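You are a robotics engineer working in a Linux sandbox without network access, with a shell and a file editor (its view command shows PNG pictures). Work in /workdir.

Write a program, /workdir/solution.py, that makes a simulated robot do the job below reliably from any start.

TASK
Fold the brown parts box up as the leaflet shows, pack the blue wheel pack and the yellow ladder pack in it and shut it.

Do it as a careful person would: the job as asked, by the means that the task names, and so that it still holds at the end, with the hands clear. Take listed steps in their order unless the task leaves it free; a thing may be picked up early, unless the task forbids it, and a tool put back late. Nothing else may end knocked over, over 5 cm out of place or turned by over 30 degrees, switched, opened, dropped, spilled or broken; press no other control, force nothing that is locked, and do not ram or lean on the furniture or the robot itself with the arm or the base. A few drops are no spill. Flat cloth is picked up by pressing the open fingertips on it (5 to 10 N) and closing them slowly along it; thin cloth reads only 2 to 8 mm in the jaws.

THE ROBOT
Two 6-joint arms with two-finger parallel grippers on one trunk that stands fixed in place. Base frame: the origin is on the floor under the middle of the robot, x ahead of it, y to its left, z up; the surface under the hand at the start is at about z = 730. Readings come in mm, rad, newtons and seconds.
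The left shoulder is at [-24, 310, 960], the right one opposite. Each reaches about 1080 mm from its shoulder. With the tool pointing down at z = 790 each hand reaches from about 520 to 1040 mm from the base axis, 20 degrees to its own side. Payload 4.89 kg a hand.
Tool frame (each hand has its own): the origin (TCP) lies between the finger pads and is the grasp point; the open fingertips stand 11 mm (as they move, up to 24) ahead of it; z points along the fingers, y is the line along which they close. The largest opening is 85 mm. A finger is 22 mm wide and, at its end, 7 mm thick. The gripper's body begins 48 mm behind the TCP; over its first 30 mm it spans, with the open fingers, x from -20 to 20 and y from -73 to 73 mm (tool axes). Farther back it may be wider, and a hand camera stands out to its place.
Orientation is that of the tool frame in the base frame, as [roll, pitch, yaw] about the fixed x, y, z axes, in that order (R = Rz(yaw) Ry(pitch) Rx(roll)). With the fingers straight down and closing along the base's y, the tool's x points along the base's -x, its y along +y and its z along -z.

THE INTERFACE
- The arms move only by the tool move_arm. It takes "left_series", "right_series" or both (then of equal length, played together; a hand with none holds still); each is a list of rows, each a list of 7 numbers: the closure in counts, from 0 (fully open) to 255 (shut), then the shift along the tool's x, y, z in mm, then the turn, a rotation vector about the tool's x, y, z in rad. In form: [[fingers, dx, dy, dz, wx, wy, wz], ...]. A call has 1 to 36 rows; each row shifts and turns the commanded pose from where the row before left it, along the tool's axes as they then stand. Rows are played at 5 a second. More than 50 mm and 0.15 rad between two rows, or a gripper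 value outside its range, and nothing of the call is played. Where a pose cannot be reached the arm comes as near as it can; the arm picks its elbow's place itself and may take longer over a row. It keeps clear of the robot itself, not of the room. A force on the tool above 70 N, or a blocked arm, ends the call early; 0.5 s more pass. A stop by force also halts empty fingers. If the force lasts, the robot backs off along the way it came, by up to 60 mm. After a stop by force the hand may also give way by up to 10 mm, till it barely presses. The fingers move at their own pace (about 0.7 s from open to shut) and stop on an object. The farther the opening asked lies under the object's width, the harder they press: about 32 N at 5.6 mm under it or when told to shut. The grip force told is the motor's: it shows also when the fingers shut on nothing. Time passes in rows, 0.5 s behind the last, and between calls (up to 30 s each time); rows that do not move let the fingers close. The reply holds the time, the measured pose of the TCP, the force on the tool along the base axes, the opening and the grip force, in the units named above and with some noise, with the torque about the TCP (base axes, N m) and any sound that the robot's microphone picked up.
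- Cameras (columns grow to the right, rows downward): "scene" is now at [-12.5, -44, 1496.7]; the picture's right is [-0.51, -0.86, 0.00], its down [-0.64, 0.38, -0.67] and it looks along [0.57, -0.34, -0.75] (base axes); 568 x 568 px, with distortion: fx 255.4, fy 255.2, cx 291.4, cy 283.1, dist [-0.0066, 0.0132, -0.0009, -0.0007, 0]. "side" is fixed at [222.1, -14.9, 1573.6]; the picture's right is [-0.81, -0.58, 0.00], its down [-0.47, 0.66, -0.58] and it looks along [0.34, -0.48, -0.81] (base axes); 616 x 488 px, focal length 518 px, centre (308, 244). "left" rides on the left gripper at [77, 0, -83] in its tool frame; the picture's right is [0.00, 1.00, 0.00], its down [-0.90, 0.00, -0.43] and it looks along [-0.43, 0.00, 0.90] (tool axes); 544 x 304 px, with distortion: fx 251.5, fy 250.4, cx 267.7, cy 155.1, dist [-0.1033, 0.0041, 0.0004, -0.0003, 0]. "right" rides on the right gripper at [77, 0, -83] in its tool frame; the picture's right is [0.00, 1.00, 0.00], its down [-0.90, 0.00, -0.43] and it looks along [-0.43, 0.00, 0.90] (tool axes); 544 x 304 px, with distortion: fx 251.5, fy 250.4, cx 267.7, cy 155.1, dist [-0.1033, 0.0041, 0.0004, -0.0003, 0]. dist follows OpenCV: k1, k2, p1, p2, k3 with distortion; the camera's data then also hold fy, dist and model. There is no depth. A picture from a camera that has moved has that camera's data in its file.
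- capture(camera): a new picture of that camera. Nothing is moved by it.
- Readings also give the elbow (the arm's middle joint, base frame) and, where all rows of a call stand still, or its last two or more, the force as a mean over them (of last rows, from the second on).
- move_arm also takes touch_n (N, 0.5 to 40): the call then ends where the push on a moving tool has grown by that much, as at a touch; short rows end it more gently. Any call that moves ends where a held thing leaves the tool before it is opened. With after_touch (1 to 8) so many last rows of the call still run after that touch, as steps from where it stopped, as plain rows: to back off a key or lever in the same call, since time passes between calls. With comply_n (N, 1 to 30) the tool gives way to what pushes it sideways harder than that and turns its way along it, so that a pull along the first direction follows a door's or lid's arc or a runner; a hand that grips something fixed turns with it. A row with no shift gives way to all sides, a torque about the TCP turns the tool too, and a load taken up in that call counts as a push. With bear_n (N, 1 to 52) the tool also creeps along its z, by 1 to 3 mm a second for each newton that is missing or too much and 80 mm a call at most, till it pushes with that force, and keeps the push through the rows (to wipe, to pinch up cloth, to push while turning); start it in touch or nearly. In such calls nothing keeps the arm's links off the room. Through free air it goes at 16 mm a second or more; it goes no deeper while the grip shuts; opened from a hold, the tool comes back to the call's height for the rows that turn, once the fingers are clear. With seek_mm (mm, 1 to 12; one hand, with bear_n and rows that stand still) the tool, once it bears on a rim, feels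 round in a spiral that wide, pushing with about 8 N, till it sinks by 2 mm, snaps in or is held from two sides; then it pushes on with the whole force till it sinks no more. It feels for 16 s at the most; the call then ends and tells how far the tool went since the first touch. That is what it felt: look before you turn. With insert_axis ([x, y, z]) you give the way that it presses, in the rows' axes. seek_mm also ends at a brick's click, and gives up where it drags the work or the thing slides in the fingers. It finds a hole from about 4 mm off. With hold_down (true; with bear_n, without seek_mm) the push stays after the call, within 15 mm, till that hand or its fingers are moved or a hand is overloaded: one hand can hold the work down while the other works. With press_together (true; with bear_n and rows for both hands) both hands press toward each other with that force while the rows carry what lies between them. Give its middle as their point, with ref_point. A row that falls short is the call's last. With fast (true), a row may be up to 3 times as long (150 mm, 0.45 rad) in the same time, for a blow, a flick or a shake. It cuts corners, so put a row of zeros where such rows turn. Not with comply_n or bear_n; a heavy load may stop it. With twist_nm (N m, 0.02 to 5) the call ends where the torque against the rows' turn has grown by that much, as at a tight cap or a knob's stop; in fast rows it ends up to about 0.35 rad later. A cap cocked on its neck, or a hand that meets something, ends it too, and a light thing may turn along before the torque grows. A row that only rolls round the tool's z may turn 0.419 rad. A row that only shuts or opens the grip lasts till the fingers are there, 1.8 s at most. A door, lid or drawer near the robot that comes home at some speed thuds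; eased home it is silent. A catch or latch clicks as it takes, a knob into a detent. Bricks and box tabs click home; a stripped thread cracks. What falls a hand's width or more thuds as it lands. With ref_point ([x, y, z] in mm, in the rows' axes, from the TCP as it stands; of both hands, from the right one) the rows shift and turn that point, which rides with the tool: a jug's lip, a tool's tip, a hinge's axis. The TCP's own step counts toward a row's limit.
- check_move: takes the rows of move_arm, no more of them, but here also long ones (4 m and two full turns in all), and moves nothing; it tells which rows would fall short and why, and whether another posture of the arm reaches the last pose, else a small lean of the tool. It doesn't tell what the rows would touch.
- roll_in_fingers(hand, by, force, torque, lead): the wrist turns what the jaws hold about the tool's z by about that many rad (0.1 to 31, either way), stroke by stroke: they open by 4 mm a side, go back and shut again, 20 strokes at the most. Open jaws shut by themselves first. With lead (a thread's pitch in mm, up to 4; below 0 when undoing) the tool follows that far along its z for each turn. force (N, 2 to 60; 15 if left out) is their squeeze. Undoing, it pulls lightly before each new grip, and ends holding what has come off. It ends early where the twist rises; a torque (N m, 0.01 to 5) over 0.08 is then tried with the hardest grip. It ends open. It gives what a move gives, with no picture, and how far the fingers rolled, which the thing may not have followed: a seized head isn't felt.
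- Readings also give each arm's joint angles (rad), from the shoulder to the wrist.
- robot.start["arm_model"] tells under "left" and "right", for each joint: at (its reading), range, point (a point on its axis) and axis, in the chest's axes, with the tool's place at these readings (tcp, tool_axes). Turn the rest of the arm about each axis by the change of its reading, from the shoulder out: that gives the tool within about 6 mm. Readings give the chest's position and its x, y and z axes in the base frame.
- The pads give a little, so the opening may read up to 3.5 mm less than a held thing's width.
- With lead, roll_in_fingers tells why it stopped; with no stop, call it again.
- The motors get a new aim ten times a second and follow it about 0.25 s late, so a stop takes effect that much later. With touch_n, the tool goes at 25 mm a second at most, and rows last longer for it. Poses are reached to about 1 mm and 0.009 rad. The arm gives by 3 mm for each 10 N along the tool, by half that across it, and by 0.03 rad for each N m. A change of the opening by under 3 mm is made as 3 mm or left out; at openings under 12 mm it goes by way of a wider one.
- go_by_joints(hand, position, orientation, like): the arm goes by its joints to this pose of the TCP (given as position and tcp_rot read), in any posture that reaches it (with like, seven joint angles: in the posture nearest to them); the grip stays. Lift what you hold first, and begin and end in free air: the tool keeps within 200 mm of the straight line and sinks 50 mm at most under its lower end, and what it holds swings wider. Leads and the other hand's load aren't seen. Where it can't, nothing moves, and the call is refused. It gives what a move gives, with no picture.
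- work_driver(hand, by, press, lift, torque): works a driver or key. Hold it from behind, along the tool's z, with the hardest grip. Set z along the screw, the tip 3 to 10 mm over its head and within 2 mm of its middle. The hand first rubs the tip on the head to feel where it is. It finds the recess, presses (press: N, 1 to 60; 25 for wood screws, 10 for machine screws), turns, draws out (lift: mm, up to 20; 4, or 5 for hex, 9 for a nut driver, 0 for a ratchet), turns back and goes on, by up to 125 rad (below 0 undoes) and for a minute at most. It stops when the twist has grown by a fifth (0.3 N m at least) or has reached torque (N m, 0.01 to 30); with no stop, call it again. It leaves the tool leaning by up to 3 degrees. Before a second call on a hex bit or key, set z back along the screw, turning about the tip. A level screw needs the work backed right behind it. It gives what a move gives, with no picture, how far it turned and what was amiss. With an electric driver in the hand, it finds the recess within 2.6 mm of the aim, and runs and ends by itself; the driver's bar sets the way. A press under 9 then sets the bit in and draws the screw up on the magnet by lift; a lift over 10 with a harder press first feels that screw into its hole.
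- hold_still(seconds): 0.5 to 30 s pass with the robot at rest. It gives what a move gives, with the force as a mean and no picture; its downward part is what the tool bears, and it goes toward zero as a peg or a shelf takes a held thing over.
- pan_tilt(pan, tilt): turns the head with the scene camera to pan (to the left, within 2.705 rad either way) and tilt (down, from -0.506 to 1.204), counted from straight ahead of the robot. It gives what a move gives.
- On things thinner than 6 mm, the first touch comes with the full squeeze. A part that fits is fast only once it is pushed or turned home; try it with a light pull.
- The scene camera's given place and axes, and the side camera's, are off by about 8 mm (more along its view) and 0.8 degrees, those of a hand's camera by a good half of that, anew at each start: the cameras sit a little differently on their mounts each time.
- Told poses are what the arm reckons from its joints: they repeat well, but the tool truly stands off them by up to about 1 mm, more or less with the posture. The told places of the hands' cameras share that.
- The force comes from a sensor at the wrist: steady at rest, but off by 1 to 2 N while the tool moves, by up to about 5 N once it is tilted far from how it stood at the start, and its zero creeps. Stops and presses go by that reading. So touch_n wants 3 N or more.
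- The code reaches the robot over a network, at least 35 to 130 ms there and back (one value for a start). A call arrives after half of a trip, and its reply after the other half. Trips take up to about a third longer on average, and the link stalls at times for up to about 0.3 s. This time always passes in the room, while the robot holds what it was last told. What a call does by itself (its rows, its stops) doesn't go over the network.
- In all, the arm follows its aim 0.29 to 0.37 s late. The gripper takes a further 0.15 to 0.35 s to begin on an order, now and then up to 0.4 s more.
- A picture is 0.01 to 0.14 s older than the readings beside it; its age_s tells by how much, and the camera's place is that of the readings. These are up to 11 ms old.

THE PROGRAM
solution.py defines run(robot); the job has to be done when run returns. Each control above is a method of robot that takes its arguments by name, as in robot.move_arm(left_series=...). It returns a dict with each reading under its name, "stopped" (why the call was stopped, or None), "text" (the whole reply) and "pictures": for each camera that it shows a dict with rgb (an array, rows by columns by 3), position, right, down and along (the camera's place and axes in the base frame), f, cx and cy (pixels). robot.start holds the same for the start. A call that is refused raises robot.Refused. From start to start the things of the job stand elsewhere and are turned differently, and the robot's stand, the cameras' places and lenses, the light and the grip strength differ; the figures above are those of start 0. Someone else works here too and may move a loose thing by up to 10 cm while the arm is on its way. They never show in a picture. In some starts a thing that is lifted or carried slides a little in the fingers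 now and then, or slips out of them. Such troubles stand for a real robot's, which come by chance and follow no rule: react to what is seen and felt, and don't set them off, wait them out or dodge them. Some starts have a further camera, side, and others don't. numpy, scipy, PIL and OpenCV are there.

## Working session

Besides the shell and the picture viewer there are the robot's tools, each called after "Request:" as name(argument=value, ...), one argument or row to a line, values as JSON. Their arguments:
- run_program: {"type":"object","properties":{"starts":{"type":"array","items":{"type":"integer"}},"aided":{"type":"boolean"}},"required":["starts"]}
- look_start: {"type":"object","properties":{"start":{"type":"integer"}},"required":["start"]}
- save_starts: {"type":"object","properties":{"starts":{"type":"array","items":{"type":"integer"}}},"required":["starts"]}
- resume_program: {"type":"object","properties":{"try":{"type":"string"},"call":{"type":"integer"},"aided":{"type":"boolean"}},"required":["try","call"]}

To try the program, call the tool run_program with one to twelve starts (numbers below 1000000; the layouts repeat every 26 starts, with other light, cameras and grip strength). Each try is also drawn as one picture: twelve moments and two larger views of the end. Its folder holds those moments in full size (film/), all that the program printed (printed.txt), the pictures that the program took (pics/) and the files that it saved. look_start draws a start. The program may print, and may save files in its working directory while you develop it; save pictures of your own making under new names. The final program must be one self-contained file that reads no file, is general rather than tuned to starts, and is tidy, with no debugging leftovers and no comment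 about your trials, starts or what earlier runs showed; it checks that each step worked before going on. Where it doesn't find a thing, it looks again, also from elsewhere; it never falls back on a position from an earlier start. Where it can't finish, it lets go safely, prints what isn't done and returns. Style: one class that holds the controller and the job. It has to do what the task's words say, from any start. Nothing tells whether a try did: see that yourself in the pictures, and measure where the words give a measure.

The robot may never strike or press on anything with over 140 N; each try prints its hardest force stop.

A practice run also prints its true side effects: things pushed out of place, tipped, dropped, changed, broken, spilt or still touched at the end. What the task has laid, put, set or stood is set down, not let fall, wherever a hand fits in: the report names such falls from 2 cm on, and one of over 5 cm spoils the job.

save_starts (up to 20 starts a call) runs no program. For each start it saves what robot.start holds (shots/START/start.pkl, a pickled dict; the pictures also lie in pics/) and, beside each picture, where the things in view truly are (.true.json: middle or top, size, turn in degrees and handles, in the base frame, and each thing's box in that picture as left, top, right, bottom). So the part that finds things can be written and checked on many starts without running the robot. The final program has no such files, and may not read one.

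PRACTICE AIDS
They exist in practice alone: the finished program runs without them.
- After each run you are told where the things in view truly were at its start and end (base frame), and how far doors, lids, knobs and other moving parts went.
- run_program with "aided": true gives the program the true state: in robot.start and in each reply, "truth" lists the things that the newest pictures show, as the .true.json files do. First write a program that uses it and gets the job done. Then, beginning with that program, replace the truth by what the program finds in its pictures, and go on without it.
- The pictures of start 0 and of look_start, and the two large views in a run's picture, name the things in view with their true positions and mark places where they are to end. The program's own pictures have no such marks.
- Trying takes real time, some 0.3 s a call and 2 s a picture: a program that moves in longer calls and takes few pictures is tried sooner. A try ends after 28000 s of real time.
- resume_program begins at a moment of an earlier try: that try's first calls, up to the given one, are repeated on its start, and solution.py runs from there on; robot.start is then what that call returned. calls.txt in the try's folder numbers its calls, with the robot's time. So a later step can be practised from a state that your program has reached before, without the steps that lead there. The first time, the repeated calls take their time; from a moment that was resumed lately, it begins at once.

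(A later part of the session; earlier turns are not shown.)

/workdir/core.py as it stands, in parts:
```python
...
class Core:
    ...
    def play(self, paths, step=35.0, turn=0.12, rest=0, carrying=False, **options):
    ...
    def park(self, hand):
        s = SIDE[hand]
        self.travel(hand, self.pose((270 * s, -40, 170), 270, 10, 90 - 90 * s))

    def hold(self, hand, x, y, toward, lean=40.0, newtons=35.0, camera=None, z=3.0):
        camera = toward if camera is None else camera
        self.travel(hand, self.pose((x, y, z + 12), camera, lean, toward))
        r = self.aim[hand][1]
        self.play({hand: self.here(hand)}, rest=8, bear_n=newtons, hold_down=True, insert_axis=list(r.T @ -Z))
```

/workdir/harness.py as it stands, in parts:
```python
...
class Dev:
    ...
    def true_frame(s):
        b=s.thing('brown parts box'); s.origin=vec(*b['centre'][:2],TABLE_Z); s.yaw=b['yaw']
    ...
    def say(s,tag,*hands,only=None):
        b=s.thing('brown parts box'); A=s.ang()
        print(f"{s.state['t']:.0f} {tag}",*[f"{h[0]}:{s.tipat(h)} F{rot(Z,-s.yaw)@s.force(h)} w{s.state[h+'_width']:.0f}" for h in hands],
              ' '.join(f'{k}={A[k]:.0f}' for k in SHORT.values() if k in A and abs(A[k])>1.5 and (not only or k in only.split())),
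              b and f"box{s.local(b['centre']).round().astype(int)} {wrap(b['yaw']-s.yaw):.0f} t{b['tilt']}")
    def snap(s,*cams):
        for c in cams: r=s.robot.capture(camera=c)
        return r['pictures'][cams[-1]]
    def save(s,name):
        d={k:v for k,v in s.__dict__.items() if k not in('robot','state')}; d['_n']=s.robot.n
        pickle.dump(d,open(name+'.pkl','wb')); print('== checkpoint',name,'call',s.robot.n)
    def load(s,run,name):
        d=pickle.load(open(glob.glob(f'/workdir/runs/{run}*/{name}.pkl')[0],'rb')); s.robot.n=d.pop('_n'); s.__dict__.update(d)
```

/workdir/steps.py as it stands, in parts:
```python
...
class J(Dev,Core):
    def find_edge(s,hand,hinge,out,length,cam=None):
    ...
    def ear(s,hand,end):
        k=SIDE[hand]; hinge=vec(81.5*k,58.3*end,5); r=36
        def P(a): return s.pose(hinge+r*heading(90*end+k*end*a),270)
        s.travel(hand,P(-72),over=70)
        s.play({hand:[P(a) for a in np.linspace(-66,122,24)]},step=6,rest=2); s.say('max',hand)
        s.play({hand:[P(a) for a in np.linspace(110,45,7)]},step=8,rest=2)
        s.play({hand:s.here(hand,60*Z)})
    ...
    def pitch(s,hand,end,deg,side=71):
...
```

Request:
resume_program(
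  try="023_start9",
  call=91,
  aided=true,
)

```text
start 9: the program ran to its end; ended at 266 s after 23 calls; force stops 0; side effects: none; picture: runs/024_start9/film.png
truly, at the start (base frame, mm): brown parts box middle [703.0, 110.0, 731.0], turned -96.0 degrees; blue wheel pack middle [961.0, -131.0, 747.0], turned -23.0 degrees; brown parts box inside top [705.0, 110.0, 733.0], turned -96.0 degrees; yellow ladder pack middle [927.0, -214.0, 747.0], turned -23.0 degrees; brown parts box left front ear middle [629.0, 222.0, 731.0], turned to -0.0 degrees (shut 90.0, open 0.0); brown parts box left side middle [714.0, 213.0, 731.0], turned to 0.0 degrees (shut 90.0, open 0.0); brown parts box left back ear middle [796.0, 204.0, 731.0], turned to 0.0 degrees (shut 90.0, open 0.0); brown parts box front wall middle [620.0, 119.0, 731.0], turned to -0.0 degrees (shut 90.0, open 0.0); brown parts box wall top middle [596.0, 122.0, 731.0], turned to -0.0 degrees (shut 90.0, open 0.0); brown parts box inner wall middle [571.0, 124.0, 731.0], turned to 0.0 degrees (shut 90.0, open 0.0); spares project board middle [944.0, -172.0, 734.0], turned -23.0 degrees; brown parts box right side middle [693.0, 8.0, 731.0], turned to 0.0 degrees (shut 90.0, open 0.0); brown parts box right back ear middle [775.0, 0.0, 731.0], turned to 0.0 degrees (shut 90.0, open 0.0); brown parts box back wall middle [786.0, 102.0, 731.0], turned to -0.0 degrees (shut 90.0, open 0.0); brown parts box left lid wing middle [876.0, 186.0, 731.0], turned to 0.0 degrees (shut 90.0, open 0.0); brown parts box right front ear middle [608.0, 17.0, 731.0], turned to -0.0 degrees (shut 90.0, open 0.0)
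truly, at the end (base frame, mm): brown parts box middle [617.0, 152.0, 732.0], turned -74.0 degrees; blue wheel pack middle [961.0, -131.0, 747.0], turned -23.0 degrees; brown parts box inside top [619.0, 153.0, 733.0], turned -74.0 degrees; yellow ladder pack middle [927.0, -214.0, 747.0], turned -23.0 degrees; brown parts box left side middle [595.0, 230.0, 753.0], turned to 90.2 degrees (shut 90.0, open 0.0); brown parts box right side middle [640.0, 74.0, 753.0], turned to 90.2 degrees (shut 90.0, open 0.0); brown parts box left back ear middle [664.0, 267.0, 753.0], turned to -39.8 degrees (shut 90.0, open 0.0); brown parts box right back ear middle [719.0, 81.0, 753.0], turned to -39.2 degrees (shut 90.0, open 0.0); brown parts box left front ear middle [546.0, 188.0, 753.0], turned to 89.6 degrees (shut 90.0, open 0.0); brown parts box right front ear middle [577.0, 84.0, 753.0], turned to 89.6 degrees (shut 90.0, open 0.0); brown parts box wall top middle [561.0, 136.0, 775.0], turned to 77.7 degrees (shut 90.0, open 0.0); brown parts box inner wall middle [565.0, 137.0, 755.0], turned to 101.1 degrees (shut 90.0, open 0.0); brown parts box front wall middle [558.0, 135.0, 753.0], turned to 89.5 degrees (shut 90.0, open 0.0); brown parts box left lid wing middle [749.0, 287.0, 732.0], turned to 0.1 degrees (shut 90.0, open 0.0); brown parts box right lid wing middle [801.0, 109.0, 732.0], turned to 0.2 degrees (shut 90.0, open 0.0); spares project board middle [944.0, -172.0, 734.0], turned -23.0 degrees
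truly, parts that move: brown parts box left front ear turns from 90 (shut) to 0 (open) degrees: -0 at the start, -78.6 to 144.4 on the way, 89.6 at the end; brown parts box left side turns from 90 (shut) to 0 (open) degrees: 0 at the start, 0 to 160.8 on the way, 90.2 at the end; brown parts box left back ear turns from 90 (shut) to 0 (open) degrees: 0 at the start, -78.5 to 0.5 on the way, -39.8 at the end; brown parts box front wall turns from 90 (shut) to 0 (open) degrees: -0 at the start, -0.1 to 91.9 on the way, 89.5 at the end; brown parts box wall top turns from 90 (shut) to 0 (open) degrees: -0 at the start, -0 to 97.7 on the way, 77.7 at the end; brown parts box inner wall turns from 90 (shut) to 0 (open) degrees: 0 at the start, 0 to 108 on the way, 101.1 at the end; brown parts box right side turns from 90 (shut) to 0 (open) degrees: 0 at the start, 0 to 160.5 on the way, 90.2 at the end; brown parts box right back ear turns from 90 (shut) to 0 (open) degrees: 0 at the start, -77.5 to 0.5 on the way, -39.2 at the end
  ? gap -3 low 81 at 224.4 tuck run
227 out r:[  0.4 -17.5  42.2] F[-0.1 -2.7  6.5] w0 LS=84 RS=84 LFE=98 RFE=98 FW=91 WT=55 IW=45 box[0 1 1] 0 t0
  ? gap -3 low 40 at 226.8 tuck run
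  ? gap 2 low 42 at 228.9 travel tuck
241 backed r:[  0.2 -16.6  40.6] F[0.3 0.9 2.3] w0 l:[  1.  -68.6  33. ] F[ 2.2 -2.6  1.2] w0 LS=84 RS=84 LFE=94 RFE=94 FW=90 WT=61 IW=43 box[-1  2  1] 1 t0
243 (91, 88, 45, -20) r:[ -0.4 -24.   24.4] F[2.1 0.3 4.2] w0 l:[  0.9 -67.8  33.1] F[ 1.5 -1.8  1.1] w0 LS=88 RS=88 LFE=94 RFE=94 FW=91 WT=82 IW=48 box[-1  2  1] 1 t0
245 (91, 89, 60, -28) r:[ -0.  -30.4  17.7] F[1.7 1.1 3.7] w0 l:[  1.  -68.2  33.1] F[ 2.  -2.8  1.2] w0 LS=90 RS=90 LFE=90 RFE=90 FW=90 WT=97 IW=48 box[-1  2  1] 1 t0
247 (91, 86, 72, -30) r:[  0.1 -34.   15.4] F[1.5 2.6 2.8] w0 l:[  1.  -68.3  33.1] F[ 2.  -3.7  1.2] w0 LS=90 RS=90 LFE=90 RFE=90 FW=90 WT=98 IW=54 box[-1  2  1] 1 t0
248 (91, 84, 85, -30) r:[  0.4 -37.7  14.3] F[0.2 7.1 3. ] w0 l:[  1.4 -69.9  33.3] F[ 2.7 -7.5  0.9] w0 LS=90 RS=90 LFE=90 RFE=90 FW=90 WT=98 IW=58 box[-1  0  1] 1 t0
250 (91, 84, 95, -30) r:[  0.1 -40.1  14.4] F[ 1.2 13.   2.2] w0 l:[  0.8 -71.9  33.6] F[  1.9 -13.3   1.3] w0 LS=90 RS=90 LFE=90 RFE=90 FW=91 WT=97 IW=58 box[-2 -2  2] 1 t0
  ? gap 8 low 31 at 249.7 tuck run
251 home r:[  0.8 -40.8  14.6] F[-0.9 21.3  2.8] w0 l:[  1.5 -72.4  33.6] F[  2.8 -21.7   1.9] w0 LS=90 RS=90 LFE=90 RFE=90 FW=91 WT=96 IW=59 box[-1 -3  2] 1 t0
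  ? gap 2 low 31 at 251.4 tuck run
253 home r:[  0.6 -43.7  15.6] F[-0.2 23.3  3.3] w0 l:[  1.2 -69.8  33.4] F[  2.3 -26.2   1.9] w0 LS=90 RS=90 LFE=90 RFE=90 FW=91 WT=72 IW=98 box[-1  0  2] 1 t0
  ? gap -3 low 31 at 253.2 tuck run
255 home r:[  0.8 -45.   15.3] F[ 1.1 25.2  1.3] w0 l:[  1.3 -67.4  33.7] F[  2.  -26.5   3.2] w0 LS=90 RS=90 LFE=90 RFE=90 FW=91 WT=72 IW=108 box[0 2 2] 1 t0
  ? gap -3 low 31 at 254.9 tuck run
259 rel LS=90 RS=90 LFE=90 RFE=90 FW=90 WT=78 IW=101 box[-1  1  2] 0 t0
266 end LS=90 RS=90 LFE=90 RFE=90 LBE=-40 RBE=-39 FW=90 WT=78 IW=101 box[-1  1  2] 0 t0
== checkpoint front call 114
```

```bash
cd /workdir
cat >> steps.py <<'EOF'
    def flap(s,hand,hinge,out,length,upto=172):
        P,arc=s.find_edge(hand,hinge,out,length); r=length-7.5
        s.play({hand:[arc(a,r) for a in range(0,61,5)]},step=4)
        s.play({hand:[arc(a,r-2) for a in range(70,141,10)]},step=6,rest=2); s.say('140',hand,only='LW RW FL')
        for z in (10,7,5,3):
            s.play({hand:P(-r+3+7,z)},step=3,rest=2); s.say(f'{z}',hand,only='LW RW FL')
        s.play({hand:[arc(a,r-2) for a in range(140,59,-20)]},step=10,rest=2); s.say('rel',only='LW RW FL')
    def both(s): s.park('left'); s.park('right'); s.snap('side','scene'); s.true_frame()
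EOF
cat > solution.py <<'EOF'
import sys; sys.path.insert(0,'/workdir')
from steps import *
def run(robot):
    j=J(robot); j.load('024','front'); j.snap('side','scene')
    j.hold('left',-30,-53,240,30,25,z=50); j.ear('right',1); j.both()
    j.hold('right',30,-53,300,30,25,z=50); j.ear('left',1); j.both(); j.say('ears'); j.save('backears')
    j.hold('left',-20,165,180,30,40); j.flap('right',(77.5,175),0,34.5); j.both()
    j.hold('right',20,165,0,30,40); j.flap('left',(-77.5,175),180,34.5); j.both()
    j.hold('right',5,118,285,30,40); j.flap('left',(0,217.6),90,35.4); j.both(); j.say('flaps'); j.save('flaps')
    j.pitch('left',1,60,90); j.both(); j.say('pitched'); j.save('raised')
EOF
```

```text
(no output)
```

Request:
resume_program(
  try="024_start9",
  call=114,
  aided=true,
)

```text
start 9: the program ran to its end; ended at 443 s after 85 calls; force stops 0; side effects: none; picture: runs/025_start9/film.png
truly, at the start (base frame, mm): brown parts box middle [703.0, 110.0, 731.0], turned -96.0 degrees; blue wheel pack middle [961.0, -131.0, 747.0], turned -23.0 degrees; brown parts box inside top [705.0, 110.0, 733.0], turned -96.0 degrees; yellow ladder pack middle [927.0, -214.0, 747.0], turned -23.0 degrees; brown parts box left front ear middle [629.0, 222.0, 731.0], turned to -0.0 degrees (shut 90.0, open 0.0); brown parts box left side middle [714.0, 213.0, 731.0], turned to 0.0 degrees (shut 90.0, open 0.0); brown parts box left back ear middle [796.0, 204.0, 731.0], turned to 0.0 degrees (shut 90.0, open 0.0); brown parts box front wall middle [620.0, 119.0, 731.0], turned to -0.0 degrees (shut 90.0, open 0.0); brown parts box wall top middle [596.0, 122.0, 731.0], turned to -0.0 degrees (shut 90.0, open 0.0); brown parts box inner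 wall middle [571.0, 124.0, 731.0], turned to 0.0 degrees (shut 90.0, open 0.0); spares project board middle [944.0, -172.0, 734.0], turned -23.0 degrees; brown parts box right side middle [693.0, 8.0, 731.0], turned to 0.0 degrees (shut 90.0, open 0.0); brown parts box right back ear middle [775.0, 0.0, 731.0], turned to 0.0 degrees (shut 90.0, open 0.0); brown parts box back wall middle [786.0, 102.0, 731.0], turned to -0.0 degrees (shut 90.0, open 0.0); brown parts box left lid wing middle [876.0, 186.0, 731.0], turned to 0.0 degrees (shut 90.0, open 0.0); brown parts box right front ear middle [608.0, 17.0, 731.0], turned to -0.0 degrees (shut 90.0, open 0.0)
truly, at the end (base frame, mm): brown parts box middle [625.0, 143.0, 731.0], turned -72.0 degrees; blue wheel pack middle [961.0, -131.0, 747.0], turned -23.0 degrees; brown parts box inside top [627.0, 144.0, 733.0], turned -72.0 degrees; yellow ladder pack middle [927.0, -214.0, 747.0], turned -23.0 degrees; brown parts box right side middle [651.0, 65.0, 753.0], turned to 88.4 degrees (shut 90.0, open 0.0); brown parts box left side middle [600.0, 221.0, 753.0], turned to 89.6 degrees (shut 90.0, open 0.0); brown parts box right front ear middle [587.0, 73.0, 754.0], turned to 89.9 degrees (shut 90.0, open 0.0); brown parts box left front ear middle [553.0, 177.0, 753.0], turned to 89.5 degrees (shut 90.0, open 0.0); brown parts box right back ear middle [704.0, 107.0, 754.0], turned to 77.5 degrees (shut 90.0, open 0.0); brown parts box left back ear middle [668.0, 218.0, 753.0], turned to 78.0 degrees (shut 90.0, open 0.0); brown parts box wall top middle [570.0, 125.0, 775.0], turned to 81.0 degrees (shut 90.0, open 0.0); brown parts box right lid wing middle [797.0, 119.0, 773.0], turned to 93.0 degrees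 (shut 90.0, open 0.0); brown parts box left lid wing middle [749.0, 281.0, 758.0], turned to 0.7 degrees (shut 90.0, open 0.0); brown parts box inner wall middle [573.0, 126.0, 754.0], turned to 97.9 degrees (shut 90.0, open 0.0); brown parts box front wall middle [566.0, 124.0, 753.0], turned to 89.4 degrees (shut 90.0, open 0.0); spares project board middle [944.0, -172.0, 734.0], turned -23.0 degrees
truly, parts that move: brown parts box left front ear turns from 90 (shut) to 0 (open) degrees: -0 at the start, -0 to 99.5 on the way, 89.5 at the end; brown parts box left side turns from 90 (shut) to 0 (open) degrees: 0 at the start, 0 to 90.2 on the way, 89.6 at the end; brown parts box left back ear turns from 90 (shut) to 0 (open) degrees: 0 at the start, -39.8 to 147.3 on the way, 78 at the end; brown parts box front wall turns from 90 (shut) to 0 (open) degrees: -0 at the start, -0 to 91.4 on the way, 89.4 at the end; brown parts box wall top turns from 90 (shut) to 0 (open) degrees: -0 at the start, -0 to 97.7 on the way, 81 at the end; brown parts box inner wall turns from 90 (shut) to 0 (open) degrees: 0 at the start, 0 to 108 on the way, 97.9 at the end; brown parts box right side turns from 90 (shut) to 0 (open) degrees: 0 at the start, 0 to 90.2 on the way, 88.4 at the end; brown parts box right back ear turns from 90 (shut) to 0 (open) degrees: 0 at the start, -39.2 to 149.6 on the way, 77.5 at the end
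y 4.0 mm and 0.0 rad)']
336 10 r:[ 69.3 173.    8.3] F[4.  1.6 5.4] w0 RW=151 box[0 1 2] 0 t0
  ! 336.8  ['right hand out of reach, approached as far as the arm can: row 2 (row 2: joint 3 at its end (1 is at the shoulder); short by 3.0 mm and 0.017 rad)']
337 7 r:[ 68.3 172.7   7.2] F[4.1 1.7 5.3] w0 RW=156 box[0 1 2] 0 t0
  ! 337.9  ['right hand out of reach, approached as far as the arm can: row 2 (row 2: joint 3 at its end (1 is at the shoulder); short by 3.0 mm and 0.017 rad)']
338 5 r:[ 67.8 172.5   6.1] F[2.4 1.9 5.5] w0 RW=162 box[0 1 2] 0 t0
  ! 339.1  ['right hand out of reach, approached as far as the arm can: row 2 (row 2: joint 3 at its end (1 is at the shoulder); short by 4.0 mm and 0.017 rad)']
339 3 r:[ 67.2 172.4   4.4] F[2.  2.6 5.9] w0 RW=169 box[0 1 2] 0 t0
  ! 340.2  ['right hand out of reach, approached as far as the arm can: row 2 (row 2: joint 3 at its end (1 is at the shoulder); short by 7.0 mm and 0.017 rad)']
340 rel RW=158 box[0 1 2] 0 t0
  ! 345.5  ['right hand out of reach, approached as far as the arm can: row 2 (row 2: joint 3 at its end (1 is at the shoulder); short by 21.0 mm and 0.0 rad)']
  ! 346.9  ['right hand out of reach, approached as far as the arm can: row 2 (row 2: joint 3 at its end (1 is at the shoulder); short by 18.0 mm and 0.0 rad)']
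edge -1.0 0.0
366 140 l:[-66.1 176.1  16. ] F[ 1.5 -0.4  0.7] w0 RW=158 box[15  2  2] -2 t0
368 10 l:[-66.9 176.3  10. ] F[ 1.5 -0.8  1. ] w0 RW=158 box[15  2  2] -2 t0
369 7 l:[-66.9 176.4   6.8] F[ 1.6 -0.1  0.6] w0 RW=158 box[15  2  2] -2 t0
370 5 l:[-66.9 175.7   4.7] F[ 1.6 -0.2  0.7] w0 RW=158 box[15  2  2] -2 t0
372 3 l:[-67.  176.2   3.1] F[1.5 0.  1.4] w0 RW=158 box[15  2  2] -2 t0
374 rel RW=158 box[15  2  2] -2 t0
edge -1.1 0.0
403 140 l:[  0.7 204.7  18.4] F[1.4 0.5 4.9] w0 FL=139 RW=93 box[0 1 2] 0 t0
405 10 l:[  0.9 205.6  13. ] F[ 1.8 -0.5  5.2] w0 FL=149 RW=93 box[0 1 2] 0 t0
406 7 l:[  1.3 205.4   9.5] F[ 1.  -0.3  4.9] w0 FL=158 RW=93 box[0 1 2] 0 t0
408 5 l:[  1.1 205.2   7.7] F[ 2.1 -1.7  5.7] w0 FL=164 RW=93 box[0 1 2] 0 t0
409 3 l:[  0.9 205.1   5.2] F[ 0.6 -2.   5.5] w0 FL=170 RW=93 box[0 1 2] 0 t0
411 rel FL=95 RW=93 box[0 1 2] 0 t0
418 flaps LS=90 RS=90 LFE=90 RFE=90 LBE=76 RBE=78 FW=89 WT=81 IW=98 RW=93 box[0 0 2] 0 t0
== checkpoint flaps call 184
439 off LS=90 RS=88 LFE=90 RFE=90 LBE=78 RBE=78 FW=89 WT=81 IW=98 BW=15 box[2 2 1] 0 t0
443 pitched LS=90 RS=88 LFE=90 RFE=90 LBE=78 RBE=78 FW=89 WT=81 IW=98 RW=93 box[0 0 1] 0 t0
== checkpoint raised call 199
```

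```bash
cd /workdir; head -c 900 $(ls -d runs/* | tail -1)/printed.txt
```

```text
  ! 271.1  ['heard: click, click']
279 max r:[51.  38.8  4.6] F[ 0.1  0.4 -0. ] w0 LS=90 RS=90 LFE=90 RFE=90 LBE=-40 RBE=150 FW=90 WT=81 IW=98 box[0 1 2] 0 t0
301 max l:[-50.6  39.7   5.1] F[1.8 0.4 0.8] w0 LS=90 RS=90 LFE=90 RFE=90 LBE=147 RBE=78 FW=91 WT=81 IW=98 box[0 0 1] 0 t0
311 ears LS=90 RS=90 LFE=90 RFE=90 LBE=76 RBE=78 FW=89 WT=81 IW=98 box[0 0 2] 0 t0
== checkpoint backears call 136
edge -2.1 -0.4
  ! 333.3  ['right hand out of reach, approached as far as the arm can: row 6 (row 6: joint 3 at its end (1 is at the shoulder); short by 6.0 mm and 0.0 rad)']
333 140 r:[ 77.  174.8  29.9] F[ 2.6  1.  11.2] w0 RW=102 box[0 1 2] 0 t0
  ! 335.6  ['right hand out of reach, approached as far as the arm can: row 8 (row 8: joint 3 at its end (1 is at the shoulder); short by 4.0 mm and 0.0 rad)']
336 10 r:[ 69.3 173.    8.3] F[4.  1.6 5.4] w0 RW=151 box[0 1 2] 0 t0
  ! 336.8  ['right hand 
```

```bash
cd /workdir; ls
```

```text
__pycache__
clear.py
core.py
crop.py
dev.py
geo.py
harness.py
lib.py
m.png
m2.png
mont.py
pics
runs
shots
solution.py
start0
steps.py
summ.py
t.py
```

```bash
cd /workdir; cat core.py; cat harness.py
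```

```text
import re

import numpy as np
from scipy.spatial.transform import Rotation

HANDS = ("left", "right")
SIDE = {"left": -1, "right": 1}
TABLE_Z = 730.0
X, Y, Z = np.eye(3)
DOWN = np.diag([-1.0, 1.0, -1.0])
ARM_BASE = {"left": np.array([60.0, 420.0]), "right": np.array([60.0, -420.0])}


def vec(*a):
    return np.array(a, float)


def rot(axis, deg):
    return Rotation.from_rotvec(np.radians(deg) * np.asarray(axis, float)).as_matrix()


def heading(deg):
    return vec(np.cos(np.radians(deg)), np.sin(np.radians(deg)), 0)


def wrap(deg, about=0.0):
    return (deg - about + 180) % 360 - 180 + about


def other(hand):
    return "left" if hand == "right" else "right"


def tip_depth(opening):
    return 11 + 0.92 * (np.sqrt(57.15 ** 2 - (opening / 2 - 4.9) ** 2) - 43.04)


def counts(opening):
    return 255.0 if opening <= 0 else float(np.clip((85.2 - opening) / 0.3365, 0, 255))


def unit(v):
    return v / np.linalg.norm(v)


def spin(r0, r1):
    return Rotation.from_matrix(r0.T @ r1).as_rotvec()


def pieces(a, b, step, turn):
    return int(max(1, np.ceil(np.linalg.norm(b[0] - a[0]) / step - 1e-6), np.ceil(np.linalg.norm(spin(a[1], b[1])) / turn - 1e-6)))


def between(a, b, t):
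    return a[0] + t * (b[0] - a[0]), a[1] @ Rotation.from_rotvec(t * spin(a[1], b[1])).as_matrix(), b[2]


def row(a, b):
    return [counts(b[2]), *map(float, a[1].T @ (b[0] - a[0])), *map(float, spin(a[1], b[1]))]


def wrist_axis(hand, p, along):
    centre = p - 242 * along - vec(*ARM_BASE[hand], 960)
    bearing = np.degrees(np.arctan2(centre[1], centre[0]) - SIDE[hand] * np.arcsin(min(1, 134 / np.hypot(*centre[:2]))))
    across = heading(bearing + 90)
    axis = unit(np.cross(along, across))
    link = centre - 100 * axis
    return axis, np.linalg.norm(link - across * (link @ across))


def wrist_roll(hand, p, r):
    axis = wrist_axis(hand, p, r[:, 2])[0]
    return np.degrees(np.arctan2(axis @ r[:, 1], -axis @ r[:, 0]))


def stretch(hand, pose):
    return wrist_axis(hand, pose[0], pose[1][:, 2])[1]


def within_reach(hand, poses):
    rolls = np.array([wrist_roll(hand, p, r) for p, r, _ in poses])
    return abs(rolls).max() < 171 and (abs(np.diff(rolls)) < 180).all() and max(stretch(hand, p) for p in poses) < 808


class Core:
    def __init__(self, robot):
        self.robot = robot
        self.state = robot.start
        self.aim = {h: self.measured(h) for h in HANDS}
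        self.opening = {h: 85.0 for h in HANDS}
        self.sounds = []
        self.origin, self.yaw = vec(0, 0, TABLE_Z), 0.0

    def measured(self, hand):
        return (np.array(self.state[hand + "_position"], float),
                Rotation.from_euler("xyz", self.state[hand + "_tcp_rot"]).as_matrix())

    def force(self, hand):
        return np.array(self.state.get(hand + "_mean force", self.state[hand + "_force"]), float)

    def play(self, paths, step=35.0, turn=0.12, rest=0, carrying=False, **options):
        paths = {h: p if isinstance(p, list) else [p] for h, p in paths.items()}
        track = {h: [(*self.aim[h], self.opening[h])] for h in paths}
        for i in range(max(map(len, paths.values()))):
            legs = {h: (track[h][-1], path[min(i, len(path) - 1)]) for h, path in paths.items()}
            n = max(pieces(a, b, step, turn) for a, b in legs.values())
            for h, (a, b) in legs.items():
                track[h] += [between(a, b, (k + 1) / n) for k in range(n)]
        track = {h: poses + poses[-1:] * rest for h, poses in track.items()}
        last = len(next(iter(track.values()))) - 1
        self.planned(track)
        for first in range(0, last, 36):
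            part = {h: poses[first:first + 37] for h, poses in track.items()}
            series = {h + "_series": [row(a, b) for a, b in zip(poses, poses[1:])] for h, poses in part.items()}
            self.state = self.robot.move_arm(**series, **options)
            self.heard()
            stopped = self.state["stopped"] or ""
            short = any("out of reach" in key for key in self.state)
            at = re.search(r"row (\d+)", stopped)
            done = min(first + (int(at.group(1)) if at else 36), last)
            for h, poses in track.items():
                self.opening[h] = poses[done][2]
                self.aim[h] = self.measured(h) if stopped or short or "bear_n" in options else poses[done][:2]
            if "held thing" in stopped and not carrying:
                return self.play({h: poses[done:] for h, poses in track.items()}, step, turn, **options)
            if stopped or short:
                return False
        return True

    def heard(self):
        pass

    def planned(self, track):
        pass

    def here(self, hand, shift=(0, 0, 0), opening=None):
        p, r = self.aim[hand]
        return p + np.asarray(shift, float), r, self.opening[hand] if opening is None else opening

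    def world(self, point):
        return self.origin + rot(Z, self.yaw) @ np.asarray(point, float)

    def local(self, point):
        return rot(Z, -self.yaw) @ (np.asarray(point, float) - self.origin)

    def pose(self, point, camera, lean=0.0, toward=0.0, opening=0.0, at=(0.0, 0.0)):
        r = rot(Z, self.yaw) @ rot(heading(toward + 90), lean) @ rot(Z, camera + 180) @ DOWN
        return self.world(point) - r @ vec(at[0], at[1], tip_depth(opening)), r, opening

    def route(self, hand, goal, height):
        (p0, r0), (p1, r1, opening) = self.aim[hand], goal
        roll0, roll1 = wrist_roll(hand, p0, r0), wrist_roll(hand, p1, r1)
        a, b = vec(*p0[:2], max(p0[2], height)), vec(*p1[:2], max(p1[2], height))
        path = [(a, r0, self.opening[hand])]
        n = int(1 + max(abs(roll1 - roll0) / 24, np.linalg.norm(r1[:, 2] - r0[:, 2]) / 0.4))
        for t in np.arange(1, n + 1) / n:
            p, along = a + t * (b - a), unit(r0[:, 2] + t * (r1[:, 2] - r0[:, 2]))
            camera = rot(along, roll0 + t * (roll1 - roll0)) @ -wrist_axis(hand, p, along)[0]
            path.append((p, np.c_[camera, np.cross(along, camera), along], opening))
        return path + [goal]

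    def travel(self, hand, goal, over=100.0):
        if np.linalg.norm(self.measured(hand)[0] - self.aim[hand][0]) > 1.5:
            self.aim[hand] = self.measured(hand)
        return self.play({hand: self.route(hand, goal, TABLE_Z + 24 + over)}, step=45, turn=0.145)

    def touch(self, hand, shift, newtons=3.0, step=1.5):
        start, r = self.aim[hand]
        if self.play({hand: self.here(hand, shift)}, step=step, touch_n=newtons):
            return False
        along = np.asarray(shift, float) / np.linalg.norm(shift)
        self.aim[hand] = start + along * (along @ (self.measured(hand)[0] - start)), r
        return True

    def park(self, hand):
        s = SIDE[hand]
        self.travel(hand, self.pose((270 * s, -40, 170), 270, 10, 90 - 90 * s))

    def hold(self, hand, x, y, toward, lean=40.0, newtons=35.0, camera=None, z=3.0):
        camera = toward if camera is None else camera
        self.travel(hand, self.pose((x, y, z + 12), camera, lean, toward))
        r = self.aim[hand][1]
        self.play({hand: self.here(hand)}, rest=8, bear_n=newtons, hold_down=True, insert_axis=list(r.T @ -Z))
import pickle,glob,os,sys,clear,numpy as np
from core import *
np.set_printoptions(precision=1,suppress=True,linewidth=200)
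SHORT={'left side':'LS','right side':'RS','left front ear':'LFE','right front ear':'RFE','left back ear':'LBE','right back ear':'RBE','front wall':'FW','wall top':'WT','inner wall':'IW','back wall':'BW','lid':'LID','lid flap':'FL','left lid wing':'LW','right lid wing':'RW'}
KNOWN={'stopped','text','t','chest position','chest axes','head pan, tilt','truth','pictures'}
class Counted:
    def __init__(s,robot): s.r=robot; s.n=0; s.start=robot.start; s.Refused=robot.Refused; s.truth=robot.start.get('truth',[])
    def __getattr__(s,k):
        f=getattr(s.r,k)
        def g(**kw):
            s.n+=1; r=f(**kw); s.truth=r.get('truth',s.truth); return r
        return g
class Dev:
    def __init__(s,robot): super().__init__(Counted(robot))
    def heard(s):
        super().heard(); r=s.state
        odd=[f'{k}: {v}'[:150] for k,v in r.items() if k not in KNOWN and not k.endswith(('_position','_tcp_rot','_force','_moment','_width','_joint angles','_elbow','z of','mean force','pressing with')) and not k.startswith(('stopped','stops so'))]
        if (r['stopped'] and 'was asked' not in r['stopped']) or odd: print('  !',r['t'],(r['stopped'] or '')[:110],odd)
    def planned(s,track):
        n=len(next(iter(track.values()))); T={h:track.get(h,[(*s.aim[h],s.opening[h])]*n) for h in HANDS}
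        idx=range(0,n,max(1,n//8)); g=min(clear.gap(T['left'][i],T['right'][i]) for i in [*idx,n-1]); l=min(clear.low(T[h][i]) for h in track for i in [*idx,n-1])
        if g<8 or l<8: print(f'  ? gap {g:.0f} low {l:.0f} at',s.state['t'],sys._getframe(2).f_code.co_name,sys._getframe(3).f_code.co_name)
    def thing(s,n):
        for t in s.robot.truth:
            if t['name']==n: return t
    def ang(s): return {SHORT[t['name'][16:]]:t['now'] for t in s.robot.truth if 'now' in t}
    def true_frame(s):
        b=s.thing('brown parts box'); s.origin=vec(*b['centre'][:2],TABLE_Z); s.yaw=b['yaw']
    def tipat(s,h):
        p,r=s.measured(h); return s.local(p+r[:,2]*tip_depth(s.state[h+'_width']))
    def say(s,tag,*hands,only=None):
        b=s.thing('brown parts box'); A=s.ang()
        print(f"{s.state['t']:.0f} {tag}",*[f"{h[0]}:{s.tipat(h)} F{rot(Z,-s.yaw)@s.force(h)} w{s.state[h+'_width']:.0f}" for h in hands],
              ' '.join(f'{k}={A[k]:.0f}' for k in SHORT.values() if k in A and abs(A[k])>1.5 and (not only or k in only.split())),
              b and f"box{s.local(b['centre']).round().astype(int)} {wrap(b['yaw']-s.yaw):.0f} t{b['tilt']}")
    def snap(s,*cams):
        for c in cams: r=s.robot.capture(camera=c)
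        return r['pictures'][cams[-1]]
    def save(s,name):
        d={k:v for k,v in s.__dict__.items() if k not in('robot','state')}; d['_n']=s.robot.n
        pickle.dump(d,open(name+'.pkl','wb')); print('== checkpoint',name,'call',s.robot.n)
    def load(s,run,name):
        d=pickle.load(open(glob.glob(f'/workdir/runs/{run}*/{name}.pkl')[0],'rb')); s.robot.n=d.pop('_n'); s.__dict__.update(d)
```

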